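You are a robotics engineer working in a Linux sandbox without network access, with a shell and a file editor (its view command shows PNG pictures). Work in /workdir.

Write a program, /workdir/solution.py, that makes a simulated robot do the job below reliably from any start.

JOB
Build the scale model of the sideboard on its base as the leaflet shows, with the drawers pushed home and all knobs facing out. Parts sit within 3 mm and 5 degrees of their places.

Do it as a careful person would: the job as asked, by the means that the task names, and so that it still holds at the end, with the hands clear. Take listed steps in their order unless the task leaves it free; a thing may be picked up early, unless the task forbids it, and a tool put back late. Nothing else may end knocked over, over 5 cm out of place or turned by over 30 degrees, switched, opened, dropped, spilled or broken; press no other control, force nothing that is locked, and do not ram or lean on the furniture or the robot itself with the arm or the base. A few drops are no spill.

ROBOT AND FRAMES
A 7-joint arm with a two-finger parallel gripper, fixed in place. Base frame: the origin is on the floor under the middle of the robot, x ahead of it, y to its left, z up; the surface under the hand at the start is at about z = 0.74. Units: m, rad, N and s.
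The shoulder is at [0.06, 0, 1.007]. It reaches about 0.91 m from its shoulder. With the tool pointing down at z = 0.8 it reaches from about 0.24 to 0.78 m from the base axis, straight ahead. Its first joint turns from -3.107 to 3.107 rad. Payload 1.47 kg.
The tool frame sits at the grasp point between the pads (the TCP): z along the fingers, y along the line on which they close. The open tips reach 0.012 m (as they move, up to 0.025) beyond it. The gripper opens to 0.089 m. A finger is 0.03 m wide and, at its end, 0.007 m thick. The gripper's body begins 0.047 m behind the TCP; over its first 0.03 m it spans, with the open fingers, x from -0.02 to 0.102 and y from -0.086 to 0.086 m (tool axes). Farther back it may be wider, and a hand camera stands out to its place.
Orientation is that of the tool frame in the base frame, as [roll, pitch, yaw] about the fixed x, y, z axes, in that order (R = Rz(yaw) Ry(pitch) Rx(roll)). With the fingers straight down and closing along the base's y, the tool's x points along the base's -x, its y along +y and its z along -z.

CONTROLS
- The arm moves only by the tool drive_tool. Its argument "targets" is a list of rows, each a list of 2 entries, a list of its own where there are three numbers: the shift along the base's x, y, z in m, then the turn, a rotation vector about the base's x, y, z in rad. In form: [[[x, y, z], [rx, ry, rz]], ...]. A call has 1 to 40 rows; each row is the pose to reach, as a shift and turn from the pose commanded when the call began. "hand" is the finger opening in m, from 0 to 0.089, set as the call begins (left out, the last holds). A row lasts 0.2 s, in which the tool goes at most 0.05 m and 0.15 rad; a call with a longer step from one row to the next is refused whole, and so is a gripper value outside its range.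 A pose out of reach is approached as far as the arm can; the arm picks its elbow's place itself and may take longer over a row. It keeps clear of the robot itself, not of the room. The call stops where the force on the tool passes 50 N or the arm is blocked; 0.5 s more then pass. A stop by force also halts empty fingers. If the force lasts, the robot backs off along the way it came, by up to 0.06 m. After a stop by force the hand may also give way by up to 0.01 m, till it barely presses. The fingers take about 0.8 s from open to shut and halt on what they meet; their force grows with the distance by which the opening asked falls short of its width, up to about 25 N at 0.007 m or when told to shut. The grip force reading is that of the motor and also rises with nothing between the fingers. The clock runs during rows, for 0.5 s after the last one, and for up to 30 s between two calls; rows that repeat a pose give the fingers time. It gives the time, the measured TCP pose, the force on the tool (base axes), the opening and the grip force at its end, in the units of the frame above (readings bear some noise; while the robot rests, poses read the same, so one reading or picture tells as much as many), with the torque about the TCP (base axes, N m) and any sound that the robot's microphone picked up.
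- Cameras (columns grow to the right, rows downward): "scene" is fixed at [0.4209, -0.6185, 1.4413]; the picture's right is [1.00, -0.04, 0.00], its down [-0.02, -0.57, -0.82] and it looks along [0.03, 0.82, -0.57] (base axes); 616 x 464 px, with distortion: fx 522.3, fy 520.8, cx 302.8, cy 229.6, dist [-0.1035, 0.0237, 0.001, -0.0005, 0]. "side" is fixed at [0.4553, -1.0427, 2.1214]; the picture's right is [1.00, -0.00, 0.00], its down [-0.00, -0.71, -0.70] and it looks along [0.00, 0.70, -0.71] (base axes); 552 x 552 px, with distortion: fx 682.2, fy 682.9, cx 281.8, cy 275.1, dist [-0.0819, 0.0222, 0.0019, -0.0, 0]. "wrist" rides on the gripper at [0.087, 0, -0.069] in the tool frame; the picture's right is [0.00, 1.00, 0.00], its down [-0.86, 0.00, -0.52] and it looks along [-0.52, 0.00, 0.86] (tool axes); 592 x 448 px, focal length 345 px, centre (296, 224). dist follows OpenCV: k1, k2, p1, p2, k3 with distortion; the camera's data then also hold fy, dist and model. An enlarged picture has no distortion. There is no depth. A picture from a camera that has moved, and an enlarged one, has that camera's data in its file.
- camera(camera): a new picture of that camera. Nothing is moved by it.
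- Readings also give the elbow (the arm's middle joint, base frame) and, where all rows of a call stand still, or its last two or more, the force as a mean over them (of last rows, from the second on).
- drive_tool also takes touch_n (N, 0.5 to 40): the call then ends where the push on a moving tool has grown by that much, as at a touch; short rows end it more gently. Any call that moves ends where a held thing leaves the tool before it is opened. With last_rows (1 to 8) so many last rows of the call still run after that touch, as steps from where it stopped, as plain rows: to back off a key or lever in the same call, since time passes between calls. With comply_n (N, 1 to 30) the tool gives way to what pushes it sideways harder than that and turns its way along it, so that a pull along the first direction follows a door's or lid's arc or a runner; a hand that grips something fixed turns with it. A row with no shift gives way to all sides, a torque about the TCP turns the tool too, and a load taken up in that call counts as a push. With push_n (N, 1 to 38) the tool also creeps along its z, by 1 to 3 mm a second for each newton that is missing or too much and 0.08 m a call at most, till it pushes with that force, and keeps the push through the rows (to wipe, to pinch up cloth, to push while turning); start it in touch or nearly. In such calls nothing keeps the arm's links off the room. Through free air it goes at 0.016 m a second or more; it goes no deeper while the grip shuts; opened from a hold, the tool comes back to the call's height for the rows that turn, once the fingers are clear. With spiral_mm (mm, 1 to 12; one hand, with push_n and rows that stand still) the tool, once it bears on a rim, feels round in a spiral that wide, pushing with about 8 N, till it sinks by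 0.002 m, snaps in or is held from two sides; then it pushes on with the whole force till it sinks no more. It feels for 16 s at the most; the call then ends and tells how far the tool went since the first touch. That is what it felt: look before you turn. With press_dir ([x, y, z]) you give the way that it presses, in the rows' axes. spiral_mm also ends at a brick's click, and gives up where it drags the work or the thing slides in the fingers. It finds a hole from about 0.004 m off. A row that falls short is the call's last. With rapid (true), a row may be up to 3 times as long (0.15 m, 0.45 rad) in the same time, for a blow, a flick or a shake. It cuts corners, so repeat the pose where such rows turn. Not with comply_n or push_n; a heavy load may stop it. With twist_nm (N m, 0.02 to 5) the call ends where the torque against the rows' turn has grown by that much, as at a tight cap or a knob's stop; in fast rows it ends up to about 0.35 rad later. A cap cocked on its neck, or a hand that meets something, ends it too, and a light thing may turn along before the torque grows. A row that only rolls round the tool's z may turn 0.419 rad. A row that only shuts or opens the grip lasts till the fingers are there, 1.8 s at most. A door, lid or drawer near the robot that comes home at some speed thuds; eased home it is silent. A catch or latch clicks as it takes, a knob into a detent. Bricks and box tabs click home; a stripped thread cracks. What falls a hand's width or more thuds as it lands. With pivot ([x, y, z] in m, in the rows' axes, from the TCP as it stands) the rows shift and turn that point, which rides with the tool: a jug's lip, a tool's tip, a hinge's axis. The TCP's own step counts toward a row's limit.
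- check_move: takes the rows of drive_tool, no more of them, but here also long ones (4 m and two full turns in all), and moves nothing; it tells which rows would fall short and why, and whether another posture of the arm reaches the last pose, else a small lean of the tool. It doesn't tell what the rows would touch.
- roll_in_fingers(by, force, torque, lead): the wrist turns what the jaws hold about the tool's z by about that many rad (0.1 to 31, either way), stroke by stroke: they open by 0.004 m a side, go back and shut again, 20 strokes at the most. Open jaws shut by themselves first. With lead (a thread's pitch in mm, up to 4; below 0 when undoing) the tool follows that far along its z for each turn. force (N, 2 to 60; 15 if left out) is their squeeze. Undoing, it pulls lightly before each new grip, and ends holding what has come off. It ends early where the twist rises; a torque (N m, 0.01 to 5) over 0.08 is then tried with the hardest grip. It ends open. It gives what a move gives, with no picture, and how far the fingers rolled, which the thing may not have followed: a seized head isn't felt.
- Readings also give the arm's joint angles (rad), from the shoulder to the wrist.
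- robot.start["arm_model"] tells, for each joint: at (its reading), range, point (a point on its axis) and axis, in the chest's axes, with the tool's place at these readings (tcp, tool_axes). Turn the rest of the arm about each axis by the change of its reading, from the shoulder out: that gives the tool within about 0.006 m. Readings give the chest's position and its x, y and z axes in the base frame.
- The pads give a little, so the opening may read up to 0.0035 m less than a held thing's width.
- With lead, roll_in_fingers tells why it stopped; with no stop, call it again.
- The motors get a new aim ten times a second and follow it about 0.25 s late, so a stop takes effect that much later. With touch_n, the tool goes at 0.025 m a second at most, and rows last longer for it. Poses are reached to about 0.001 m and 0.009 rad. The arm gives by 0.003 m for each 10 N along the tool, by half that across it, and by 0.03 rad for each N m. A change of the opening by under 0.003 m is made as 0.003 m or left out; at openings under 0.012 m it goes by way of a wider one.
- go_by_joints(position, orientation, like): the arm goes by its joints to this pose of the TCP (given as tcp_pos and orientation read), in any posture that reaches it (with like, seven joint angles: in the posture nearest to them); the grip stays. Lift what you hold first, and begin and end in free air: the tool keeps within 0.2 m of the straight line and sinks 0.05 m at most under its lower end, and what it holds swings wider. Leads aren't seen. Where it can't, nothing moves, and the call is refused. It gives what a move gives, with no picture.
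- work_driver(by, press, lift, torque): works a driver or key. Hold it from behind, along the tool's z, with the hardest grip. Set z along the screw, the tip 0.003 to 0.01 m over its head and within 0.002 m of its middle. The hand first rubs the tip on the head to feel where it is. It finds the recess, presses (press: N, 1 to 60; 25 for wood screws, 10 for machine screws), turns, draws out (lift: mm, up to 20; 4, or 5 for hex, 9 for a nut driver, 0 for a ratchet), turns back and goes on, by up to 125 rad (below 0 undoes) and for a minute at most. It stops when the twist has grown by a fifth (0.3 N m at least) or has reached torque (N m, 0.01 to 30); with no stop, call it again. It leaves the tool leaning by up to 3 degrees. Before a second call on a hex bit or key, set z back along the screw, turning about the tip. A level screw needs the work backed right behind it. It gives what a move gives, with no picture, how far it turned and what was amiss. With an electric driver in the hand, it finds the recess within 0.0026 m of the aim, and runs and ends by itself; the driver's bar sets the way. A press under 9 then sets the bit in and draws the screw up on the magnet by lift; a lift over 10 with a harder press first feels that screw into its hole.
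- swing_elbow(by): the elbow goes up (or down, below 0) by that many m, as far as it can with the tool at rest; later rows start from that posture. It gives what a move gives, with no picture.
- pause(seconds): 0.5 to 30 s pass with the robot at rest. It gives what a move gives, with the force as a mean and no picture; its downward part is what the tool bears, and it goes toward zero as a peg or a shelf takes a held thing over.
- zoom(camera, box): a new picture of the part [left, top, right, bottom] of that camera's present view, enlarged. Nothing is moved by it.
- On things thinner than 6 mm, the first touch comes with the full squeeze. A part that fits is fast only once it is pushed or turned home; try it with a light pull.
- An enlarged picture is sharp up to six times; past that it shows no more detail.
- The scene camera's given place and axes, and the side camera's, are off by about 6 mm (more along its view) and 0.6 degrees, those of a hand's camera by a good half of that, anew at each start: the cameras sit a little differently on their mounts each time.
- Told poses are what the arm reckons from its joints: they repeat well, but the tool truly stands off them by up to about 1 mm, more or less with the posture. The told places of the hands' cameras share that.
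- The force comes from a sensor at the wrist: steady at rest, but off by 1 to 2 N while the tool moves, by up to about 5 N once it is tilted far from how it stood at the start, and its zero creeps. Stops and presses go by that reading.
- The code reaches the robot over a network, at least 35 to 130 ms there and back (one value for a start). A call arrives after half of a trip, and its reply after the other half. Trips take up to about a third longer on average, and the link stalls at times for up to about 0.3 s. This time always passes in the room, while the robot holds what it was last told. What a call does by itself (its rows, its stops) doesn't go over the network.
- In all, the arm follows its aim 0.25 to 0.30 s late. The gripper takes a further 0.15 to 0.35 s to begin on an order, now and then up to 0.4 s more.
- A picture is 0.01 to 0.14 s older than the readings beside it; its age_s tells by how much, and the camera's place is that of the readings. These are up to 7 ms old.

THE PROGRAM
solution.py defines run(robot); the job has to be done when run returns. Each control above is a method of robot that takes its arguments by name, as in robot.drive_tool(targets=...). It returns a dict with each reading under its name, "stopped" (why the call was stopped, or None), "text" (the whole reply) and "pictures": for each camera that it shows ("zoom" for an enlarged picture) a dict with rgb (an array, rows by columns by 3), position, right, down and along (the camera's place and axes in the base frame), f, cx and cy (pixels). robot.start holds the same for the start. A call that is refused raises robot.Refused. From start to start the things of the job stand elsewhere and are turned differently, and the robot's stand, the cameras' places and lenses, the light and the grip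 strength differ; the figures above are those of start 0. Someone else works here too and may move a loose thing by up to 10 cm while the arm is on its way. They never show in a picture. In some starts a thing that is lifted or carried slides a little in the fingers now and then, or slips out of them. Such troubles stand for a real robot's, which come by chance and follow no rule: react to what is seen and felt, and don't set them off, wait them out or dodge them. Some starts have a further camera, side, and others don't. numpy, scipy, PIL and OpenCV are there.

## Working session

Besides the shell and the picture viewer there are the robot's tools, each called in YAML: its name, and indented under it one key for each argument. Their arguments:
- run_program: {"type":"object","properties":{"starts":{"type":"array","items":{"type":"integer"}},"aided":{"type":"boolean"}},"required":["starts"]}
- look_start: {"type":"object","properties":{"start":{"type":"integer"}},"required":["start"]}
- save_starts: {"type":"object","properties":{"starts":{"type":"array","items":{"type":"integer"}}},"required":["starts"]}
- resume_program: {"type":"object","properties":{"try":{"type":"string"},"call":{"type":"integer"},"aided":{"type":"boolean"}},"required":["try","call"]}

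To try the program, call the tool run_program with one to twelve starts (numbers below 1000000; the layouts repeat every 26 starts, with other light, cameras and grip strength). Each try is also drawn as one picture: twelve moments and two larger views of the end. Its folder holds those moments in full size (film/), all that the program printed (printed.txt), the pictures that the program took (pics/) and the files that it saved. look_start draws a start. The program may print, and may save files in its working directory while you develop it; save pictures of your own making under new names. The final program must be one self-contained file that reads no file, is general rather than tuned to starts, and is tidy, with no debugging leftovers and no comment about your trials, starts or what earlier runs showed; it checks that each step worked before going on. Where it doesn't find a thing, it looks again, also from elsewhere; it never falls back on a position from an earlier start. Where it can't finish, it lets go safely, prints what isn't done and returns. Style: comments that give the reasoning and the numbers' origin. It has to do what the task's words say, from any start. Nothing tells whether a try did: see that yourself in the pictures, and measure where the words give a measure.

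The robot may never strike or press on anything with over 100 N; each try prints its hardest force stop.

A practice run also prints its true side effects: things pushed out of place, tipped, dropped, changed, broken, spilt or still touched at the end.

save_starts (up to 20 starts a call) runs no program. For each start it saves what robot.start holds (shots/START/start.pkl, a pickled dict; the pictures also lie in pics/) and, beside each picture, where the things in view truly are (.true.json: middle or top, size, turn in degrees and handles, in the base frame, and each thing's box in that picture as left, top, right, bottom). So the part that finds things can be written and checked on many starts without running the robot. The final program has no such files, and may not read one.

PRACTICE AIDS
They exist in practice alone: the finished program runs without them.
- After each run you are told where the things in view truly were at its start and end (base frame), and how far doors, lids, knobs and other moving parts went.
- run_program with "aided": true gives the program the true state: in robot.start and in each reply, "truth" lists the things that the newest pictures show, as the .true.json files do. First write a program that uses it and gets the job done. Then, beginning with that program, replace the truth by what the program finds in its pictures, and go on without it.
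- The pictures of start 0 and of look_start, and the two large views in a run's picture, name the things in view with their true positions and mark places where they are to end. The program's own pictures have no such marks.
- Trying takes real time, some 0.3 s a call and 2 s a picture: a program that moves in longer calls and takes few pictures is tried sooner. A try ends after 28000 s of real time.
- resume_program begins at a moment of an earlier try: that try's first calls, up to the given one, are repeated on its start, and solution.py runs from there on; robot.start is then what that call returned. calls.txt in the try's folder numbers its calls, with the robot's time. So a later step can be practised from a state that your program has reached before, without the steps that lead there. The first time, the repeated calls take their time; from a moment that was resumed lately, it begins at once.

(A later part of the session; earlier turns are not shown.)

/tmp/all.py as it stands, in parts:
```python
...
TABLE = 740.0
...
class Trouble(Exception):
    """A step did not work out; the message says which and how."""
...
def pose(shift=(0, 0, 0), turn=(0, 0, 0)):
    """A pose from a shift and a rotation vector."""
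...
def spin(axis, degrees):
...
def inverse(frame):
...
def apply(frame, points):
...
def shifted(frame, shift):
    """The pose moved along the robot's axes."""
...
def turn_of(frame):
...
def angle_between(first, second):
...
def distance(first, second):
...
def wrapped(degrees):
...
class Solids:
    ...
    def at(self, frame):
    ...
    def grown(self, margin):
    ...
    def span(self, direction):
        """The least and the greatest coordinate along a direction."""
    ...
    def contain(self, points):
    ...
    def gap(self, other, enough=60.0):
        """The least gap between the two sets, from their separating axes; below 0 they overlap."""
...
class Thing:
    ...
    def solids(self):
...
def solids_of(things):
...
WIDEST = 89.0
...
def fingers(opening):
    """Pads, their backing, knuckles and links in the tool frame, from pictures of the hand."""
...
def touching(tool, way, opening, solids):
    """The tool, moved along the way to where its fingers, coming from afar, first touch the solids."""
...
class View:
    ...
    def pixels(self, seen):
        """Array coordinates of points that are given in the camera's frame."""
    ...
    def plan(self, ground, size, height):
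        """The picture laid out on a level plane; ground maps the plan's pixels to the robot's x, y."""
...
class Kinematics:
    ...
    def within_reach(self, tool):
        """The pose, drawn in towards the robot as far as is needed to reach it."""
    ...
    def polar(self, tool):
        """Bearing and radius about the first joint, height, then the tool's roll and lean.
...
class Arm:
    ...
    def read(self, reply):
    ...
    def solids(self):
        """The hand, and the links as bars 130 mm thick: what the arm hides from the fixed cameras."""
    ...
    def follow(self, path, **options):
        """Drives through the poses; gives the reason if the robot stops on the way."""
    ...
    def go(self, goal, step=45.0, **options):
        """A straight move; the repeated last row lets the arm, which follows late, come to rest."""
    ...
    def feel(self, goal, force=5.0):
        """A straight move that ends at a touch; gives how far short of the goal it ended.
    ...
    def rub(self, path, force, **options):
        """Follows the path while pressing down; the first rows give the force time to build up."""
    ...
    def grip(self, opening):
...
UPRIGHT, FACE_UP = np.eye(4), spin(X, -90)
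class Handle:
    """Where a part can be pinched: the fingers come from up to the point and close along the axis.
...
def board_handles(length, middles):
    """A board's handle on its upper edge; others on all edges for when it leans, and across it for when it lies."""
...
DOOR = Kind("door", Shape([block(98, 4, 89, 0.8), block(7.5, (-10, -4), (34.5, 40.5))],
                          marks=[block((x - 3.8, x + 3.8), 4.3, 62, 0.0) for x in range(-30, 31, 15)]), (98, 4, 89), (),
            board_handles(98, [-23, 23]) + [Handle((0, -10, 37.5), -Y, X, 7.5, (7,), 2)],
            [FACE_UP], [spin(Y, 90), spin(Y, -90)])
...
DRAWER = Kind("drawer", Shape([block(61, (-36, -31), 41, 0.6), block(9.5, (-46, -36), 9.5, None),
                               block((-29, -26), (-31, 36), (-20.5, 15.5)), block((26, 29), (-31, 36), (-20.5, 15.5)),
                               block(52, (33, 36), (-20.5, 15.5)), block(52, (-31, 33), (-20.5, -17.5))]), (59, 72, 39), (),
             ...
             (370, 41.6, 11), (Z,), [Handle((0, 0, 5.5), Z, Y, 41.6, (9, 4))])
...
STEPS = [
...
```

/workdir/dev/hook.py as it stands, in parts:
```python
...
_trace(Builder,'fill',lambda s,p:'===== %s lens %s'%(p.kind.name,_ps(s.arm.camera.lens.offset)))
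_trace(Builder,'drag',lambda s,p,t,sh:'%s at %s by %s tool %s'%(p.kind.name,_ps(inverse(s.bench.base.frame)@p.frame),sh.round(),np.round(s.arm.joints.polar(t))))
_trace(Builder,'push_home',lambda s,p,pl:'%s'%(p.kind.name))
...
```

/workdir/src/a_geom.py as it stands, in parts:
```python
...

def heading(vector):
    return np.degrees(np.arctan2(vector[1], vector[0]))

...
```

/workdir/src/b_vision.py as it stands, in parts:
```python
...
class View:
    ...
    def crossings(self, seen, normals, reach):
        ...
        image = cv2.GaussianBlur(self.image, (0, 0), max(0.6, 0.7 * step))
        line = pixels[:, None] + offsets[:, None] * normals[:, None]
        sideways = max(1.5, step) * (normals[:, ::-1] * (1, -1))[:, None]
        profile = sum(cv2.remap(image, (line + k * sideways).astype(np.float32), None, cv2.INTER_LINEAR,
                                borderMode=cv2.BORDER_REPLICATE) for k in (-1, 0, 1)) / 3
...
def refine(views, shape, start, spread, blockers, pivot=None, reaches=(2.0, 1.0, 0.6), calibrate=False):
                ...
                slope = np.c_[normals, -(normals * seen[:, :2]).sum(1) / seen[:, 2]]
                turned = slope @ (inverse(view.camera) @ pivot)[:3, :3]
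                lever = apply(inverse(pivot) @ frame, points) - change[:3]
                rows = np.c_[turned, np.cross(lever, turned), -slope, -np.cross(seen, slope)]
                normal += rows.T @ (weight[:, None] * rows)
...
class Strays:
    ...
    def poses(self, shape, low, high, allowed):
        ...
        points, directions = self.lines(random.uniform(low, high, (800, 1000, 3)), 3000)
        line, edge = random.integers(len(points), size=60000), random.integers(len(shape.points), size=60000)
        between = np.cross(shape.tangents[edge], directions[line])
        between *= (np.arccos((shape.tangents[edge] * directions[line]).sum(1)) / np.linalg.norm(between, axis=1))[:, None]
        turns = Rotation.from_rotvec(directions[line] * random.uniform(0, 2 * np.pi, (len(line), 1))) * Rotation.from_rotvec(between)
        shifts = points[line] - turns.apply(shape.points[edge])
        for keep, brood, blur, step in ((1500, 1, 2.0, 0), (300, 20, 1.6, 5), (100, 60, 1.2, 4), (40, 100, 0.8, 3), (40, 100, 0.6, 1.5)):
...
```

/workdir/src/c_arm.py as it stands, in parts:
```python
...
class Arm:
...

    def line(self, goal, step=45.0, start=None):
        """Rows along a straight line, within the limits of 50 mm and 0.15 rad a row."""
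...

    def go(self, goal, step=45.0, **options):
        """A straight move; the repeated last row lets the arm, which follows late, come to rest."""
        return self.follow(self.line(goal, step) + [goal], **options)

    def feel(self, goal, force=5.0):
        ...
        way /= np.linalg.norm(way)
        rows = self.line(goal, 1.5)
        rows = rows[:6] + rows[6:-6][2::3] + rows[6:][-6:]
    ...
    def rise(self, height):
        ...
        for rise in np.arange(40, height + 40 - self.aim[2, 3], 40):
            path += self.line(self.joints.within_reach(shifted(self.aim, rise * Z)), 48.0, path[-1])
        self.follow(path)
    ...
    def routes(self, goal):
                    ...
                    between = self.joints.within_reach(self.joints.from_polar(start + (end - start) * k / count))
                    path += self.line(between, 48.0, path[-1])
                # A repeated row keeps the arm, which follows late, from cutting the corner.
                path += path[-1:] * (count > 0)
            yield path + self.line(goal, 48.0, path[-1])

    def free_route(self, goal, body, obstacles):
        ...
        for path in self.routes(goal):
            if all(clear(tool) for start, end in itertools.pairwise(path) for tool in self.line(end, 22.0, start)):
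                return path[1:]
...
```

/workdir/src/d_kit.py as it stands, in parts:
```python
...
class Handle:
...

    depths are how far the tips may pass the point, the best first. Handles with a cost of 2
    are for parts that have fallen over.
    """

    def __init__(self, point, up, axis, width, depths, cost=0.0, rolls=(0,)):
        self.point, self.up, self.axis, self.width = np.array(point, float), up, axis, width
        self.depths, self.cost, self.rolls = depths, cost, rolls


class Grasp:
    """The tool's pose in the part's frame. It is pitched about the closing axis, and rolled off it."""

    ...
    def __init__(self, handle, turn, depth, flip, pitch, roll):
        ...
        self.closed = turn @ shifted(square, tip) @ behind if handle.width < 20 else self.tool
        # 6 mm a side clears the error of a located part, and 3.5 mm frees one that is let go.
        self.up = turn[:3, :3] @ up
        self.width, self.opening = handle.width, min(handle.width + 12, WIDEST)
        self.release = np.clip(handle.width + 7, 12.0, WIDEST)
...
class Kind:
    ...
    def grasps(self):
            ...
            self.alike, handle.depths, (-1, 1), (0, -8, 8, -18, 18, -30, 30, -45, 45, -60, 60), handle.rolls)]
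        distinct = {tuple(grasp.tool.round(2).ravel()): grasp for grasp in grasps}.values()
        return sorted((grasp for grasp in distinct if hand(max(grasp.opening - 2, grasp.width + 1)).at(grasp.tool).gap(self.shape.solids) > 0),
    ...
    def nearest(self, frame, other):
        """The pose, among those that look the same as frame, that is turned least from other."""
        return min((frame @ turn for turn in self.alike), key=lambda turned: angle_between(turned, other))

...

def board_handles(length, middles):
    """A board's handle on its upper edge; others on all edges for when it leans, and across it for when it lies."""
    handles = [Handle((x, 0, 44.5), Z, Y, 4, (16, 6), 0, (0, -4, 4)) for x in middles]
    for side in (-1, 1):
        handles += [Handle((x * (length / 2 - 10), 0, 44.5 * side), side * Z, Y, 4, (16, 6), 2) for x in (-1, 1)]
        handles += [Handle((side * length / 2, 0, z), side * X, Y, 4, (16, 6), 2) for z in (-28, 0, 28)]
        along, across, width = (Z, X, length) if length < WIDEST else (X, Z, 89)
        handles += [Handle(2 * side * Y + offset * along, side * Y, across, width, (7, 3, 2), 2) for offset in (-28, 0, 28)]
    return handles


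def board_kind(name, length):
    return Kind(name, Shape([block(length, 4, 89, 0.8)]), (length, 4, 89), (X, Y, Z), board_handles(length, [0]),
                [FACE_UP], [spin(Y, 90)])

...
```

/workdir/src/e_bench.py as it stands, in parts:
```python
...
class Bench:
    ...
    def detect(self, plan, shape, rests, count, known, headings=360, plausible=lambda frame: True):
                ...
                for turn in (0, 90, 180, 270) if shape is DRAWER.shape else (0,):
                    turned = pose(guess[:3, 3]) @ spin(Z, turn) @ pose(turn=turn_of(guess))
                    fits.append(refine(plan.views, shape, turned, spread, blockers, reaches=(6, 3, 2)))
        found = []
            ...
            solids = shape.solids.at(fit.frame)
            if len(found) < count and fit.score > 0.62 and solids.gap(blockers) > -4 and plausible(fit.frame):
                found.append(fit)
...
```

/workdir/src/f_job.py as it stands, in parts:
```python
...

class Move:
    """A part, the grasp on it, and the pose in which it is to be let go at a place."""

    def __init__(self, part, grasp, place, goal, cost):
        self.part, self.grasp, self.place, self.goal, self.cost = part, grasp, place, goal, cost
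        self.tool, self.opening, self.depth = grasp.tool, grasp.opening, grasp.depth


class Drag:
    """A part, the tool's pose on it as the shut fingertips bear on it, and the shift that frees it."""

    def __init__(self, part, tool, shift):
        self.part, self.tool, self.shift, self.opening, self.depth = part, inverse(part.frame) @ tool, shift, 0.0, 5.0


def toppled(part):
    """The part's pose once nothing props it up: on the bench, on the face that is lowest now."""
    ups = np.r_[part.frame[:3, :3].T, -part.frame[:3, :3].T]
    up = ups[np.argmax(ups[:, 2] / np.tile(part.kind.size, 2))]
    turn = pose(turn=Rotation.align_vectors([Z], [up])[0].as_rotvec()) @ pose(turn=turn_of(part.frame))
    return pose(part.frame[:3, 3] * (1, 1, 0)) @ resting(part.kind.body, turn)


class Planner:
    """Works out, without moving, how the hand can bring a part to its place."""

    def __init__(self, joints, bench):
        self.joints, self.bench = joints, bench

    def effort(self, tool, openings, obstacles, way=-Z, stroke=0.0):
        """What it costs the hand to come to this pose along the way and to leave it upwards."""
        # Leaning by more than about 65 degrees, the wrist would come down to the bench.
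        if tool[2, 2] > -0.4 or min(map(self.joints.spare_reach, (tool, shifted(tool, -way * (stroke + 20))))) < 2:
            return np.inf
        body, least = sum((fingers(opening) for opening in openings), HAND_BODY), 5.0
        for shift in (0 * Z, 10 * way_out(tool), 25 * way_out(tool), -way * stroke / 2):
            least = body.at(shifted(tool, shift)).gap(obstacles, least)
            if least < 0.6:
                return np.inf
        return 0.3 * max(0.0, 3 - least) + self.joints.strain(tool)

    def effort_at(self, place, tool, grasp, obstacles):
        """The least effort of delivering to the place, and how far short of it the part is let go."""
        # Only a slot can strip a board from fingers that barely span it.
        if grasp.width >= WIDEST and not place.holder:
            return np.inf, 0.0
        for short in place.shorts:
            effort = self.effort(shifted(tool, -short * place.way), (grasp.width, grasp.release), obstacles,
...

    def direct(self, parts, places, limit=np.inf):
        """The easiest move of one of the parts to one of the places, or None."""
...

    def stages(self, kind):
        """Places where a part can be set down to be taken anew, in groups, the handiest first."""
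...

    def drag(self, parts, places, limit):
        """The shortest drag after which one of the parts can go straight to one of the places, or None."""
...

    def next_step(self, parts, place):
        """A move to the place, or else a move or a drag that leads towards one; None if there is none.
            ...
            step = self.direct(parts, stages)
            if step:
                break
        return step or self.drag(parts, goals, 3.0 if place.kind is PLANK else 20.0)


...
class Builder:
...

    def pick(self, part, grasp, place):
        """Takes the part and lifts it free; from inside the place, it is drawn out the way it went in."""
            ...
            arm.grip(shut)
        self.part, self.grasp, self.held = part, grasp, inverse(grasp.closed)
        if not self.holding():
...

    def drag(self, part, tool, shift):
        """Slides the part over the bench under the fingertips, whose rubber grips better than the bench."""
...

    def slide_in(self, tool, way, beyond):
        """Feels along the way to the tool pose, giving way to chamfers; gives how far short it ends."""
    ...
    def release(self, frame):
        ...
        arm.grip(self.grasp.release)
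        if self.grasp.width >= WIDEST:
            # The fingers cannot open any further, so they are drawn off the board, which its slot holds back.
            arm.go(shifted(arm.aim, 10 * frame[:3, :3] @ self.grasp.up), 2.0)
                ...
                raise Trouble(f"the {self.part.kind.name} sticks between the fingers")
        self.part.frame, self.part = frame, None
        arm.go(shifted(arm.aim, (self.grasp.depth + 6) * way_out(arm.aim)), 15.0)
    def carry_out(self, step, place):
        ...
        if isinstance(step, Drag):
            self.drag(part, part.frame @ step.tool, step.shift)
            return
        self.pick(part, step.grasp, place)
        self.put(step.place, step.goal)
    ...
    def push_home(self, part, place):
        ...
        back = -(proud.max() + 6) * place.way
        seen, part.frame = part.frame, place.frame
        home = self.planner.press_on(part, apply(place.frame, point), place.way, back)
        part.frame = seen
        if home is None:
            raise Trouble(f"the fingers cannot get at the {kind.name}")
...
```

View /workdir/v/a.png

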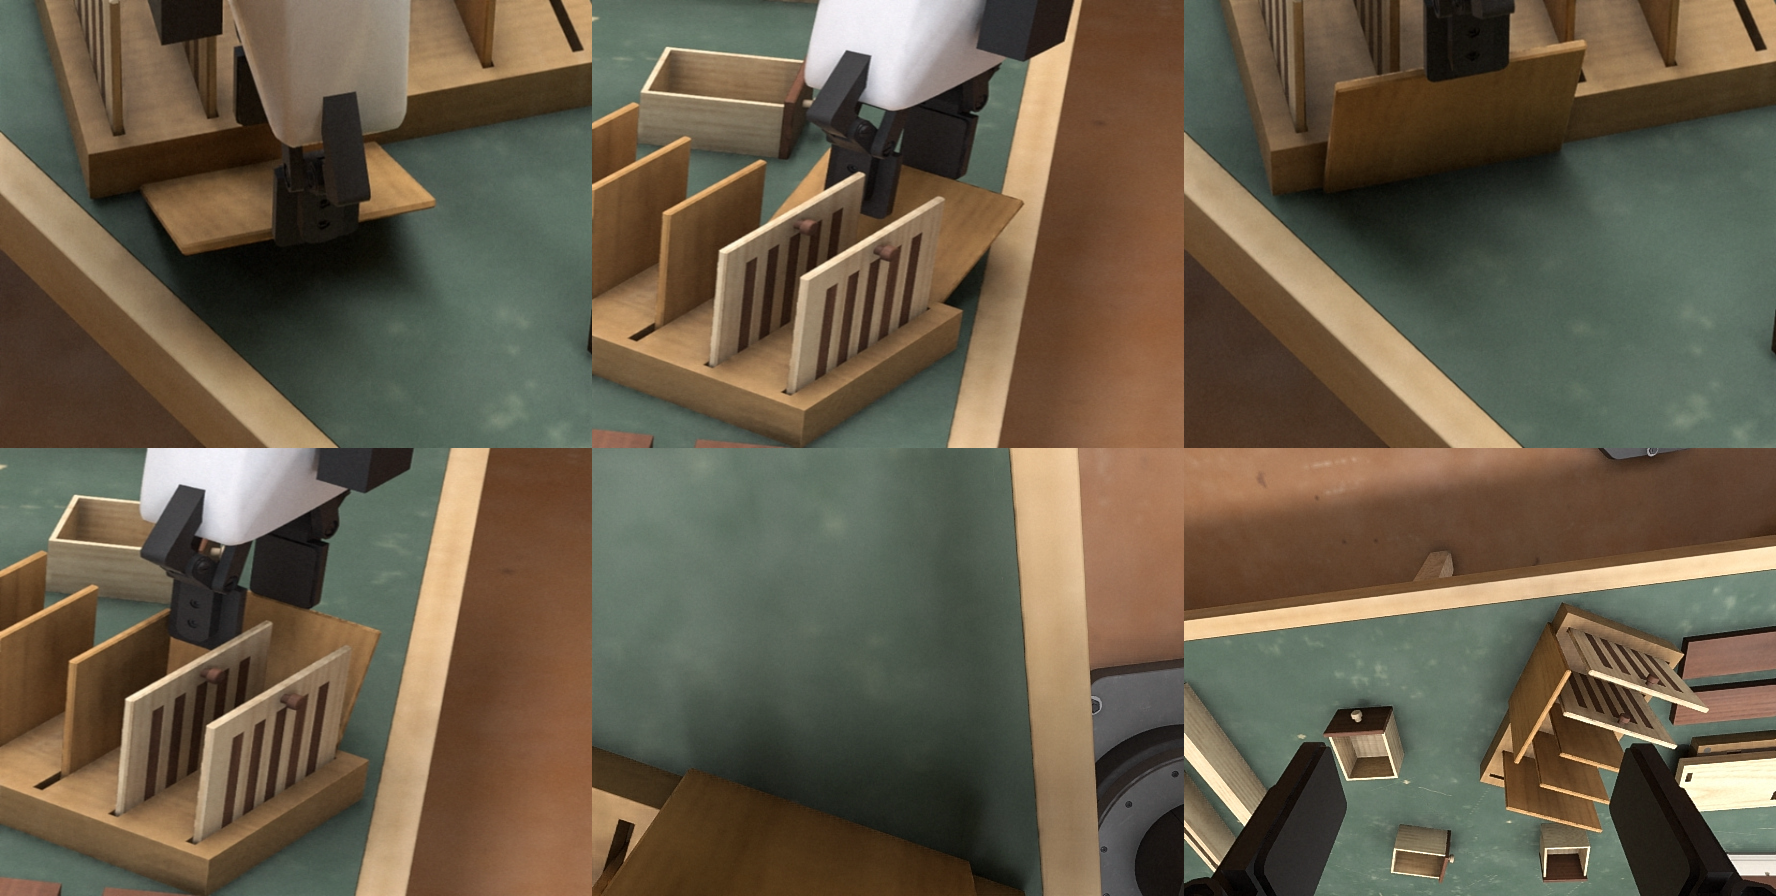

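```bash
cd /workdir; cp -r src /tmp/src_v2
cat > /tmp/e2.py <<'EOF'
from dev.ed import *
# geometry
sub(A,'''def heading(vector):''','''def turned(frame, point, axis, degrees):
    """The pose turned about an axis through a point."""
    return pose(point) @ spin(axis, degrees) @ pose(-point) @ frame


def line(start, goal, step):
    """Poses along a straight line, up to step apart and within the 0.15 rad that a row may turn."""
    turn = turn_of(goal @ inverse(start))
    count = int(np.ceil(max(distance(goal, start) / step, np.linalg.norm(turn) / 0.14, 1)))
    return [pose(start[:3, 3] + share * (goal - start)[:3, 3], share * turn) @ pose(turn=turn_of(start))
            for share in np.arange(1, count + 1) / count]


def heading(vector):''')
between(C,"    def line(self","    def go(self","")
s=open(C).read()
s=s.replace("self.line(goal, step) + [goal]","line(self.aim, goal, step) + [goal]").replace("rows = self.line(goal, 1.5)","rows = line(self.aim, goal, 1.5)")
s=s.replace("self.line(self.joints.within_reach(shifted(self.aim, rise * Z)), 48.0, path[-1])","line(path[-1], self.joints.within_reach(shifted(self.aim, rise * Z)), 48.0)")
s=s.replace("self.line(between, 48.0, path[-1])","line(path[-1], between, 48.0)").replace("self.line(goal, 48.0, path[-1])","line(path[-1], goal, 48.0)").replace("self.line(end, 22.0, start)","line(start, end, 22.0)")
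assert "self.line" not in s
open(C,'w').write(s)
s=open(B).read()
s=s.replace("line = pixels[:, None] + offsets","across = pixels[:, None] + offsets").replace("(line + k * sideways)","(across + k * sideways)")
s=s.replace("line, edge = random","found, edge = random").replace("directions[line]","directions[found]").replace("len(line)","len(found)").replace("points[line]","points[found]")
s=s.replace("turned = slope @","pivoted = slope @").replace("np.c_[turned, np.cross(lever, turned)","np.c_[pivoted, np.cross(lever, pivoted)")
open(B,'w').write(s)
sub(D,"key=lambda turned: angle_between(turned, other)","key=lambda option: angle_between(option, other)")
sub(E_,'''                    turned = pose(guess[:3, 3]) @ spin(Z, turn) @ pose(turn=turn_of(guess))
                    fits.append(refine(plan.views, shape, turned, spread, blockers, reaches=(6, 3, 2)))''','''                    start = turned(guess, guess[:3, 3], Z, turn)
                    fits.append(refine(plan.views, shape, start, spread, blockers, reaches=(6, 3, 2)))''')
# kit
between(D,"    depths are how far","class Grasp",'''    depths are how far the tips may pass the point, the best first. Handles with a cost of 2
    are for parts that have fallen over. A board that lies can be raised by a handle with a
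    lever, which is the length from there to the opposite edge.
    """

    def __init__(self, point, up, axis, width, depths, cost=0.0, rolls=(0,), lever=0.0):
        self.point, self.up, self.axis, self.width = np.array(point, float), up, axis, width
        self.depths, self.cost, self.rolls, self.lever = depths, cost, rolls, lever


''')
sub(D,'''        # 6 mm a side clears the error of a located part, and 3.5 mm frees one that is let go.
        self.up = turn[:3, :3] @ up
''','''        self.point, self.up = apply(turn, handle.point), turn[:3, :3] @ up
        self.lever = handle.lever * (depth == handle.depths[0] and not roll)
        # 6 mm a side clears the error of a located part, and 3.5 mm frees one that is let go.
''')
between(D,"def board_handles","def board_kind",'''def board_handles(length, middles):
    """A board's handles on its upper edge, and others on all edges for when it has fallen."""
    handles = [Handle((x, 0, 44.5), Z, Y, 4, (16, 6), 0, (0, -4, 4), 89) for x in middles]
    handles += [Handle((0, 0, -44.5), -Z, Y, 4, (16, 6), 2, lever=89)]
    for side in (-1, 1):
        handles += [Handle((x * (length / 2 - 10), 0, 44.5 * side), side * Z, Y, 4, (16, 6), 2) for x in (-1, 1)]
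        handles += [Handle((side * length / 2, 0, z), side * X, Y, 4, (16, 6), 2, lever=length * (z == 0)) for z in (-28, 0, 28)]
    return handles


''')
sub(D,'''        distinct = {tuple(grasp.tool.round(2).ravel()): grasp for grasp in grasps}.values()''','''        distinct = {tuple(grasp.tool.round(2).ravel()): grasp for grasp in reversed(grasps)}.values()''')
sub(D,'''board_handles(length, [0]),
                [FACE_UP], [spin(Y, 90)])''','''board_handles(length, [0]),
                sideways=[spin(Y, 90)])''')
between(F,"class Move:","class Planner",'''class Move:
    """A part, the grasp on it, and the pose in which it is to be let go at a place."""

    def __init__(self, part, grasp, place, goal, cost, raising=None):
        self.part, self.grasp, self.place, self.goal, self.cost, self.raising = part, grasp, place, goal, cost, raising
        self.tool, self.opening, self.depth = grasp.tool, grasp.opening, grasp.depth
        if raising:
            self.tool, self.opening = inverse(part.frame) @ raising.path[0], Raising.OPENING


class Raising:
    """The tool's path as one pad takes a lying board by an edge and swings it up about the opposite one.

    It ends with the open fingers round the edge; shutting them brings the board to the pose in frame.
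    From a flat surface the pad has only the edge's end face to bear on, so it presses the board's
    foot against a stop, slide mm away. Where it can pass under the edge, no stop is needed.
    """

    # With this opening, a lean of 5 degrees keeps the other finger above the board.
    OPENING, FLAT, UNDER = 50.0, 5.0, 35.0

    def __init__(self, frame, grasp, lean, last_lean, slide=0.0):
        up, normal = frame[:3, :3] @ grasp.up, frame[:3, 1] * np.sign(frame[2, 1])
        axis, slope, aside = np.cross(up, normal), np.degrees(np.arctan2(up[2], normal[2])), self.OPENING / 2 - 2
        edge = apply(frame, grasp.point) - 2 * normal
        foot, self.flat = edge - (grasp.lever + slide) * up, lean == self.FLAT

        def tool(angle, radius, lean, depth):
            beside = shifted(frame @ grasp.tool, aside * normal + (grasp.depth - depth) * up)
            contact = foot + radius * spin(axis, angle - slope)[:3, :3] @ up
            return shifted(turned(beside, edge, axis, 90 - lean - slope), contact - edge)

        # The pad starts 4 mm off the edge. On the way it presses 4 mm towards the stop, which gives.
        depth, press = (-0.6, 4.0) if self.flat else (6.0, 0.0)
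        last = max(slope, 90 - last_lean - np.degrees(aside / (grasp.lever - grasp.depth / 2)))
        self.path = [tool(slope, grasp.lever + slide + 4, lean, depth)]
        self.path += line(self.path[0], tool(slope, grasp.lever - press / 2, lean, depth), 4.0)
        for share in np.linspace(0, 1, 21)[1:]:
            self.path.append(tool(slope + share * (last - slope), grasp.lever - press * (1 + share) / 2,
                                  lean + share * (last_lean - lean), depth))
        self.frame = turned(shifted(frame, -(slide + press) * up), foot - press * up, axis, 90 - last_lean - slope)
        self.path += line(self.path[-1], self.frame @ grasp.tool, 4.0)


class Drag:
    """A part, the tool's pose on it as the fingertips bear on it, and the pose that it is dragged to."""

    def __init__(self, part, tool, opening, end):
        self.part, self.tool, self.opening, self.end, self.depth = part, inverse(part.frame) @ tool, opening, end, 5.0


def toppled(part):
    """The part's pose once nothing props it up: on the bench, on the face that is lowest now."""
    # A door that lies on its knob stays as it is.
    if part.solids().span(Z)[0] < TABLE + 1 and part.solids().span(Z)[1] < TABLE + 16 and part.kind is DOOR:
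        return part.frame
    ups = np.r_[part.frame[:3, :3].T, -part.frame[:3, :3].T]
    up = ups[np.argmax(ups[:, 2] / np.tile(part.kind.size, 2))]
    turn = pose(turn=Rotation.align_vectors([Z], [up])[0].as_rotvec()) @ pose(turn=turn_of(part.frame))
    return pose(part.frame[:3, 3] * (1, 1, 0)) @ resting(part.kind.body, turn)


@contextlib.contextmanager
def supposing(part, frame):
    """Lets the planner see the part at another pose for a while."""
    kept, part.frame = part.frame, frame
    try:
        yield
    finally:
        part.frame = kept


''')
sub(F,'''        # Only a slot can strip a board from fingers that barely span it.
        if grasp.width >= WIDEST and not place.holder:
            return np.inf, 0.0
''','')
between(F,"    def direct(self","    def stages",'''    def stops(self, part):
        """The low things near a board against which it can be raised."""
        return [thing for thing in self.bench.holders + self.bench.parts
                if thing is not part and not thing.seated and (thing in self.bench.holders or thing.kind in (PLANK, DRAWER))
                and thing.solids().gap(part.solids(), 250.0) < 250]

    def slide_to_stop(self, part, grasp):
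        """How far a flat board has to slide away from the grasp to stand squarely at a stop, or None."""
        up, stops = part.frame[:3, :3] @ grasp.up, self.stops(part)
        middle, steps = apply(part.frame, grasp.point) - grasp.lever * up, np.arange(-3.0, 45.0)
        hits = [solids_of(stops).contain(middle + side * np.cross(up, Z) - steps[:, None] * up) for side in (-20, 20)]
        if not all(hit.any() for hit in hits):
            return None
        slides = [steps[hit.argmax()] for hit in hits]
        there = part.kind.body.solids.at(shifted(part.frame, -np.mean(slides) * up))
        # 6 mm between the two probes is a skew of 9 degrees, which the push straightens out.
        if np.ptp(slides) > 6 or there.gap(solids_of(stops)) < -9 or there.gap(self.bench.obstacles(part, *stops)) < -1.5:
            return None
        return max(0.0, np.mean(slides) - 0.5)

    def raising(self, part, grasp, obstacles):
        """The least effort of raising a board into the grasp, and the way to do it."""
        up, best = part.frame[:3, :3] @ grasp.up, (np.inf, None)
        # The edge must not be the lower one, and the board's foot must be about level.
        if not grasp.lever or not -0.04 < up[2] < 0.75 or abs(np.cross(up, part.frame[:3, 1])[2]) > 0.26:
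            return best
        ways = [Raising(part.frame, grasp, Raising.UNDER, Raising.UNDER)]
        slide = self.slide_to_stop(part, grasp) if abs(part.frame[2, 1]) > 0.998 else None
        if slide is not None:
            ways += [Raising(part.frame, grasp, Raising.FLAT, last_lean, slide) for last_lean in (35.0, 15.0)]
        for way in ways:
            # The tip that slides on the surface is checked 2 mm above it.
            effort = 0.0 if part.kind.body.solids.at(way.frame).gap(obstacles) > -8 else np.inf
            for tool in way.path[::4] + way.path[-1:]:
                if effort < np.inf:
                    effort = max(effort, self.effort(shifted(tool, 2.0 * way.flat * Z), (Raising.OPENING,), obstacles))
            best = min(best, (2 + effort, way), key=lambda option: option[0])
        return best

    def direct(self, parts, places, limit=np.inf):
        """The easiest move of one of the parts to one of the places, or None."""
        best = None
        for part in parts if places else ():
            obstacles = self.bench.obstacles(part)
            for grasp in itertools.takewhile(lambda grasp: grasp.cost < limit, part.kind.grasps):
                taking, raising = self.effort(part.frame @ grasp.tool, (grasp.width, grasp.opening), obstacles), None
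                if taking == np.inf:
                    taking, raising = self.raising(part, grasp, obstacles)
                for place, turn in itertools.product(places if taking < limit else (), part.kind.alike):
                    cost = grasp.cost + taking + place.cost
                    if cost < limit:
                        cost += self.effort_at(place, place.frame @ turn @ grasp.closed, grasp, obstacles)[0]
                    if cost < limit:
                        best, limit = Move(part, grasp, place, place.frame @ turn, cost, raising), cost
        return best

    def cost_from(self, part, frame, places, limit):
        """What it would cost to move the part on to one of the places if it lay at this pose."""
        with supposing(part, frame):
            move = self.direct([part], places, limit)
        return move.cost if move else np.inf

''')
between(F,"    def drag(self, parts","    def next_step",'''    def berths(self, part):
        """Poses in which a board lies on the bench with one of its edges squarely 10 mm before a stop."""
        flat = toppled(part)
        for stop in self.stops(part) if part.kind.sideways else ():
            for side, edge in itertools.product(range(0, 360, 90), repeat=2):
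                frame = spin(Z, heading(stop.frame[:3, 0]) + side)
                out, along = frame[:3, :2].T
                turn = wrapped(heading(out) - heading(flat[:3, 0]) + edge)
                away = stop.solids().span(out)[1] + 10 + part.kind.size[2 * (edge % 180 > 0)] / 2
                low, high = stop.solids().span(along)
                for offset in np.linspace(low + 28, high - 28, int((high - low) / 36)) if abs(turn) < 110 else ():
                    yield pose(away * out + offset * along + flat[2, 3] * Z) @ spin(Z, turn) @ pose(turn=turn_of(flat))

    def drag_to(self, part, end):
        """The straight drag to this pose, or None if something is in the way."""
        others, frames = solids_of(self.bench.things(part)), line(part.frame, end, 10.0)
        room = min(part.solids().gap(others) - 1.0, 4.0)
        with supposing(part, end):
            free = part.shape.solids.at(toppled(part)).gap(others) > 0 and self.bench.inside(end[:3, 3]) > 25
        if free and all(part.shape.solids.at(frame).gap(others, 5.0) > room for frame in frames):
            # To turn a board, the two tips stand well apart.
            opening = 50.0 * (angle_between(part.frame, end) > 5)
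            changes = [frames[k] @ inverse(part.frame) for k in np.linspace(0, len(frames) - 1, 5).astype(int)]
            tool = self.press_on(part, part.frame[:3, 3], -Z, opening, changes)
            return None if tool is None else Drag(part, tool, opening, end)
        return None

    def drag(self, part, places, limit):
        """The first drag on the shortest way to where the part can go straight to one of the places, or None."""
        ways = [(self.bench.base.frame @ spin(Z, angle))[:3, 0] for angle in range(-90, 270, 45)]
        shifts = [length * way for length in (30, 45, 65, 90, 120, 160) for way in ways]

        def first_drags():
            for shift in shifts:
                drag = self.drag_to(part, shifted(part.frame, shift))
                if drag:
                    yield drag, shifted(toppled(part), shift), shift / np.linalg.norm(shift)

        drags = []
        for drag, frame, way in first_drags():
            # It must also do if the part lags 10 mm behind the fingers.
            if self.cost_from(part, shifted(frame, -10 * way), places, limit) < limit:
                return drag
            drags.append((drag, frame))
        others = solids_of(self.bench.things(part))
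        berths = [berth for berth in self.berths(part) if part.shape.solids.at(berth).gap(others) > 4
                  and self.cost_from(part, berth, places, limit) < limit]
        for drag, frame in [(None, part.frame)] * (distance(toppled(part), part.frame) < 1.5) + drags:
            with supposing(part, frame):
                for berth in sorted(berths, key=lambda berth: distance(berth, frame) + angle_between(berth, frame)):
                    onward = self.drag_to(part, berth)
                    if onward:
                        return drag or onward
        return None

    def press_on(self, part, point, way, opening, changes):
        """The easiest pose in which the fingertips, coming along the way towards the point, meet
        the part, and from which the hand is free to make the changes of pose; or None."""
        obstacles, best, limit = self.bench.obstacles(part).grown(1.5), None, np.inf
        # Open fingers may lean only so that both tips touch.
        for lean, turn, axis in itertools.product((0, -15, 15, -30, 30), range(0, 360, 90), (Y,) if opening else (X, Y)):
            tool = spin(Z, heading(part.frame[:3, 0]) + turn) @ spin(X, 180) @ spin(axis, lean)
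            corners = fingers(opening).at(tool).corners().reshape(-1, 3)
            tip = corners[corners[:, 2] < corners[:, 2].min() + 0.5].mean(0)
            tool = touching(shifted(tool, point - tip), way, opening, part.solids())
            cost = abs(lean) / 20 + (axis is Y)
            for change in [np.eye(4), *changes]:
                if cost < limit:
                    cost += self.effort(change @ tool, (opening,), obstacles)
            if cost < limit:
                best, limit = tool, cost
        return best

''')
sub(F,'''        return step or self.drag(parts, goals, 3.0 if place.kind is PLANK else 20.0)''','''        if step:
            return step
        drags = filter(None, (self.drag(part, goals, 3.0 if place.kind is PLANK else 20.0) for part in parts))
        return min(drags, key=lambda drag: distance(drag.part.frame, drag.end), default=None)''')
between(F,"    def pick(self","        self.part, self.grasp, self.held = part",'''    def raise_board(self, part, raising):
        """Swings a lying board up between the open fingers."""
        arm, start = self.arm, raising.path[0]
        stopped = arm.go(shifted(start, 12 * Z))
        # On a flat surface the tip has to be within 0.8 mm of it, the height of the board's chamfer.
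        beyond = 4.0 * raising.flat
        height = arm.feel(shifted(start, -beyond * Z), 3.0) - beyond
        if stopped or height > 2.0:
            raise Trouble(f"the fingers met something on their way to the {part.kind.name}")
        if arm.follow([shifted(tool, (height + 0.3) * raising.flat * Z) for tool in raising.path] + raising.path[-1:]):
            raise Trouble(f"the {part.kind.name} cannot be raised")
        part.frame = raising.frame

    def pick(self, part, grasp, place):
        """Takes the part and lifts it free; from inside the place, it is drawn out the way it went in."""
        arm = self.arm
        tool = part.frame @ grasp.tool
        there = distance(arm.aim, tool) < 1
        stopped = not there and arm.go(shifted(tool, (grasp.depth + 5) * way_out(tool)))
        # 12 mm under the width gives the full squeeze, and keeps the tips off the bench if they miss.
        shut = grasp.width - 12 if grasp.width > 24 else 0.0
        if not stopped and shut and fingers(grasp.width).at(shifted(tool, -2.5 * Z)).gap(self.bench.obstacles(part)) < 0:
            # The tips ride over a thin part's chamfers unless they are pressed down beside it as they close.
            arm.grip(grasp.width + 5)
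            arm.feel(shifted(tool, -8 * Z), 3.0)
            for opening in (arm.opening, shut):
                arm.rub([arm.aim] * 3, 12.0, hand=opening / 1000)
        elif stopped or not there and arm.feel(tool) > 1.0:
            raise Trouble(f"the fingers met something on their way to the {part.kind.name}")
        else:
            arm.grip(shut)
''')
between(F,"    def drag(self, part, tool, shift)","    def slide_in",'''    def drag(self, part, tool, end):
        """Slides the part over the bench under the fingertips, whose rubber grips better than the bench."""
        arm = self.arm
        arm.go(shifted(tool, 6 * Z))
        arm.feel(shifted(tool, -3 * Z), 4.0)
        held = inverse(part.frame) @ arm.aim
        arm.rub([shifted(frame, (part.frame - frame)[2, 3] * Z) @ held for frame in line(part.frame, end, 5.0)], 6.0)
        part.frame = end
        part.frame = toppled(part)
        arm.go(shifted(arm.aim, 25 * Z))

''')
between(F,"        if self.grasp.width >= WIDEST:\n            # The fingers cannot open","        self.part.frame, self.part = frame, None","")
sub(F,'''            self.drag(part, part.frame @ step.tool, step.shift)
            return
''','''            self.drag(part, part.frame @ step.tool, step.end)
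            return
        if step.raising:
            # The way is worked out anew, for the pose that has just been measured.
            raising = self.planner.raising(part, step.grasp, self.bench.obstacles(part))[1]
            if not raising:
                return
            self.raise_board(part, raising)
''')
sub(F,'''        seen, part.frame = part.frame, place.frame
        home = self.planner.press_on(part, apply(place.frame, point), place.way, back)
        part.frame = seen
''','''        with supposing(part, place.frame):
            home = self.planner.press_on(part, apply(place.frame, point), place.way, 0.0, [pose(back / 2), pose(back)])
''')
sub('dev/hook.py',"""lambda s,p,t,sh:'%s at %s by %s tool %s'%(p.kind.name,_ps(inverse(s.bench.base.frame)@p.frame),sh.round(),np.round(s.arm.joints.polar(t))))""","""lambda s,p,t,e:'%s by %s turn %.0f tool %s'%(p.kind.name,(e-p.frame)[:3,3].round(),angle_between(e,p.frame),np.round(s.arm.joints.polar(t))))
_trace(Builder,'raise_board',lambda s,p,r:'flat %s tilt %.0f tool %s'%(r.flat,np.degrees(np.arccos(abs(p.frame[2,1]))),np.round(s.arm.joints.polar(r.path[0]))))""")
EOF
dev/py /tmp/e2.py; cat dev/t_plan2.py; cat /tmp/find_reg.txt | tail -17
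```

```text
from dev.state import *
from dev.dropview import drops
import multiprocessing as mp
def chain(b,part):
    pl=Planner(b.arm.joints,b); out=[]
    place=next(q for q in (p.at(b.base.frame) for st in STEPS for p in st if p.kind is part.kind) if not any(o.seated and distance(o.frame,q.frame)<3 for o in b.parts))
    for it in range(6):
        t=time.process_time(); s=pl.next_step([part],place); dt=time.process_time()-t
        if s is None: out.append(f'NONE {dt:.0f}s'); break
        if isinstance(s,Drag): out.append(f'drag {s.shift.round()[:2]} {dt:.0f}s'); part.frame=shifted(toppled(part),s.shift); continue
        lean=lambda f:np.degrees(np.arccos(-(f@s.grasp.tool)[2,2]))
        txt=f'w{s.grasp.width:.0f} d{s.grasp.depth:.0f} c{s.grasp.cost:.1f} lean {lean(part.frame):.0f}>{lean(s.goal):.0f} {dt:.0f}s'
        if s.place is place: out.append('place '+txt); break
        out.append(('stage ' if abs(s.goal[2,2])>0.9 else 'turned ' if s.place.holder else 'lying ')+txt); part.frame=s.goal
    return ' | '.join(out)
def setup(job):
    (run,k),res=job
    R=pickle.load(open(f'runs/{run}/rec.pkl','rb')); D=drops(run); d=D[k]; b=bench_from(d['state'],R); part=b.parts[d['part']]
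    if res is not None:
        first=bench_from(D[0]['state'],R)
        for p,q in zip(b.parts,first.parts): p.frame=q.frame
        part.frame=res[2]
        for place in [p for st in STEPS for p in st]:
            if place.kind is part.kind: break
            p=next(p for p in b.parts if p.kind is place.kind and not p.seated); p.frame,p.seated=place.at(b.base.frame).frame,True
    return b,part
def one(job):
    (run,k),res=job; b,part=setup(job)
    return f"{run[-2:]}.{k} {part.kind.name} tilt {np.degrees(np.arccos(abs(part.frame[2,2]))):.0f}: "+chain(b,part)
def jobs(): return pickle.load(open('dev/found.pkl','rb'))+[(('017_start10',3),None)]
if __name__=='__main__':
    with mp.Pool(2) as p:
        for o in p.imap(one,jobs(),1):
            if 'c0.0' not in o or '|' in o: print(o)
14_28.4 narrow she ok err 1.7 [353. 586. 761.] t0 0.83/273 0.96/268 23s
14_28.5 drawer     ok err 1.0 [ 646. -109.  761.] t0 0.22/590 0.96/589 35s
14_28.6 drawer     ok err 0.7 [759. 206. 770.] t90 0.1/524 0.9/376 33s
14_29.0 end        ok err 1.0 [384. 295. 810.] t32 0.18/706 0.84/1159 35s
14_29.1 end        ok err 1.6 [383. 295. 810.] t31 0.38/836 0.84/874 40s
14_29.2 door       NO err None [ 295. -388.  793.] t0 0.26/872 0.0/0 30s
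14_29.3 narrow bac ok err 1.9 [ 411. -382.  793.] t2 0.37/259 0.86/255 23s
14_29.4 wide shelf ok err 1.7 [552. 326. 761.] t0 0.89/310 0.9/310 20s
14_29.5 narrow she ok err 1.6 [595. 189. 761.] t1 0.82/307 0.83/308 23s
14_29.6 drawer     ok err 1.4 [ 419. -501.  761.] t0 0.1/583 0.94/478 33s
14_29.7 drawer     ok err 1.6 [ 577. -383.  761.] t0 0.12/612 0.91/572 32s
14_31.0 end        ok err 0.9 [347. 414. 807.] t17 0.3/723 0.92/803 37s
14_31.1 end        ok err 0.7 [347. 414. 807.] t17 0.21/842 0.87/653 36s
14_31.2 door       ok err None [ 313. -302.  802.] t12 0.55/880 0.93/1008 34s
14_31.3 wide backb ok err 0.5 [ 402. -247.  804.] t34 0.22/295 0.87/378 28s
14_31.4 narrow she ok err 1.1 [573. 286. 761.] t0 0.54/300 0.95/291 23s
14_31.5 drawer     ok err 0.8 [ 536. -425.  761.] t0 0.97/573 0.96/569 34s
```

```bash
cd /workdir; cat > /tmp/e3.py <<'EOF'
from dev.ed import *
sub('dev/t_plan2.py',"""out.append(f'drag {s.shift.round()[:2]} {dt:.0f}s'); part.frame=shifted(toppled(part),s.shift); continue""","""out.append(f'drag {distance(s.end,part.frame):.0f}/{angle_between(s.end,part.frame):.0f} {dt:.0f}s'); part.frame=s.end; part.frame=toppled(part); continue""")
sub('dev/t_plan2.py',"""txt=f'w{s.grasp.width:.0f} d{s.grasp.depth:.0f} c{s.grasp.cost:.1f} lean {lean(part.frame):.0f}>{lean(s.goal):.0f} {dt:.0f}s'""","""txt=('FLIP ' if s.raising.flat else 'SCOOP ') if s.raising else ''
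        txt+=f'd{s.grasp.depth:.0f} c{s.grasp.cost:.1f} {lean(s.raising.frame if s.raising else part.frame):.0f}>{lean(s.goal):.0f} {dt:.0f}s'""")
sub('dev/t_plan2.py',"range(6)","range(8)")
EOF
dev/py /tmp/e3.py; cat > dev/t_plan4.py <<'EOF'
# recorded fallen boards, one at a time
from dev.t_plan2 import *
def collect():
    out=[]
    for run in ['025_start10','025_start11','025_start12','017_start10','014_start26','014_start28','014_start29','014_start31']+sys.argv[2:]:
        R=pickle.load(open(f'runs/{run}/rec.pkl','rb')); seen=[]
        if run.startswith('014'):
            items=[(drops(r)[k]['part'],res[2]) for (r,k),res in pickle.load(open('dev/found.pkl','rb')) if r==run]
        else: items=[(i,f) for d in drops(run) for i,(n,f,s) in enumerate(d['state']['parts']) if not s]
        names=[p[0] for p in R['states'][0]['parts']] if R['states'] else [p[0] for p in drops(run)[0]['state']['parts']]
        for i,f in items:
            if ('BOARD' in names[i] or 'DOOR' in names[i]) and abs(f[2,2])<0.97 and all(distance(f,g)>6 for g in seen):
                seen.append(f); out.append((run,i,f))
    out.append(('025_start12',[i for i,p in enumerate(drops('025_start12')[0]['state']['parts']) if p[0]=='WIDE_BOARD'][0],[r[1] for j,r in pickle.load(open('/tmp/found_a.pkl','rb'))][0])) if os.path.exists('/tmp/found_a.pkl') else None
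    return out
def build(job):
    run,i,f=job; R=pickle.load(open(f'runs/{run}/rec.pkl','rb'))
    b=bench_from(R['states'][0] if R['states'] else drops(run)[0]['state'],R); part=b.parts[i]
    for step in STEPS:
        if any(p.kind is part.kind for p in step): break
        for place in step:
            p=next(p for p in b.parts if p.kind is place.kind and not p.seated); p.frame,p.seated=place.at(b.base.frame).frame,True
    part.frame=f
    return b,part
def later(b,part):
    step=next(st for st in STEPS if any(p.kind is part.kind for p in st))
    for place in step:
        c=[p for p in b.parts if p.kind is place.kind and not p.seated and p is not part]
        if c and not any(p.seated and distance(p.frame,place.at(b.base.frame).frame)<1 for p in b.parts): c[0].frame,c[0].seated=place.at(b.base.frame).frame,True
def run1(a):
    n,job=a; b,part=build(job); f=part.frame
    head=f"{n} {job[0][-2:]} {part.kind.name[:6]} z{f[2,3]:.0f} tilt{np.degrees(np.arccos(abs(f[2,1]))):.0f} r{b.arm.joints.polar(f)[1]:.0f}: "
    out=chain(b,part)
    if out.startswith('NONE'): later(b,part); out='later: '+chain(b,part)
    return head+out
if __name__=='__main__':
    J=list(enumerate(collect()))
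    if sys.argv[1]!='all': J=[J[int(k)] for k in sys.argv[1].split(',')]
    with mp.Pool(2) as p:
        for o in p.imap(run1,J,1): print(o,flush=True)
EOF
timeout 560 dev/py -m dev.t_plan4 all
```

```text
multiprocessing.pool.RemoteTraceback: 
"""
Traceback (most recent call last):
  File "/workdir/dev/t_plan4.py", line 33, in run1
    out=chain(b,part)
  File "/workdir/dev/t_plan2.py", line 8, in chain
    t=time.process_time(); s=pl.next_step([part],place); dt=time.process_time()-t
                             ~~~~~~~~~~~~^^^^^^^^^^^^^^
  File "/tmp/all.py", line 1759, in next_step
    return min(drags, key=lambda drag: distance(drag.part.frame, drag.end), default=None)
  File "/tmp/all.py", line 1758, in <genexpr>
    drags = filter(None, (self.drag(part, goals, 3.0 if place.kind is PLANK else 20.0) for part in parts))
                          ~~~~~~~~~^^^^^^^^^^^^^^^^^^^^^^^^^^^^^^^^^^^^^^^^^^^^^^^^^^^
  File "/tmp/all.py", line 1717, in drag
    for drag, frame in [(None, part.frame)] * (distance(toppled(part), part.frame) < 1.5) + drags:
                       ~~~~~~~~~~~~~~~~~~~~~^~~~~~~~~~~~~~~~~~~~~~~~~~~~~~~~~~~~~~~~~~~~~
TypeError: can't multiply sequence by non-int of type 'numpy.bool'
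"""

The above exception was the direct cause of the following exception:

Traceback (most recent call last):
  File "/workdir/dev/t_plan4.py", line 40, in <module>
    for o in p.imap(run1,J,1): print(o,flush=True)
             ~~~~~~^^^^^^^^^^
TypeError: can't multiply sequence by non-int of type 'numpy.bool'
```

```bash
cd /workdir; cat > /tmp/e3.py <<'EOF'
from dev.ed import *
sub(F,'''        for drag, frame in [(None, part.frame)] * (distance(toppled(part), part.frame) < 1.5) + drags:
''','''        if distance(toppled(part), part.frame) < 1.5:
            drags.insert(0, (None, part.frame))
        for drag, frame in drags:
''')
EOF
dev/py /tmp/e3.py; timeout 570 dev/py -m dev.t_plan4 all
```

```text
0 10 wide b z779 tilt49 r640: drag 120/0 44s | drag 114/54 57s | turned FLIP d16 c2.9 39>18 2s | place d16 c3.0 30>60 0s
1 10 narrow z768 tilt0 r597: later: drag 90/0 50s | drag 118/61 58s | place FLIP d16 c0.9 39>18 0s
2 10 narrow z742 tilt0 r716: drag 53/3 46s | stage FLIP d16 c3.5 45>60 1s | place d16 c0.0 0>0 0s
3 10 narrow z742 tilt0 r715: drag 62/12 47s | stage FLIP d16 c3.5 45>60 1s | place d16 c0.0 0>0 0s
4 10 wide b z742 tilt0 r681: drag 113/54 58s | turned FLIP d16 c2.9 39>18 2s | place d16 c3.0 30>60 0s
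5 10 wide b z742 tilt0 r675: drag 30/0 52s | drag 106/55 57s | turned FLIP d16 c2.9 39>18 2s | place d16 c3.0 30>60 0s
6 10 wide b z743 tilt1 r625: later: NONE 52s
7 11 wide b z775 tilt49 r589: later: NONE 10s
8 11 wide b z761 tilt25 r596: drag 160/0 34s | drag 39/22 36s | place FLIP d16 c0.0 35>0 0s
9 11 narrow z769 tilt25 r581: later: place SCOOP d16 c0.9 36>18 0s
10 11 narrow z745 tilt3 r565: drag 90/0 4s | turned FLIP d16 c2.4 36>8 3s | place d6 c4.0 30>60 0s
11 11 narrow z743 tilt1 r456: later: NONE 68s
12 12 wide b z747 tilt5 r621: later: NONE 54s
13 12 wide b z748 tilt5 r770: place SCOOP d16 c1.5 43>30 0s
```

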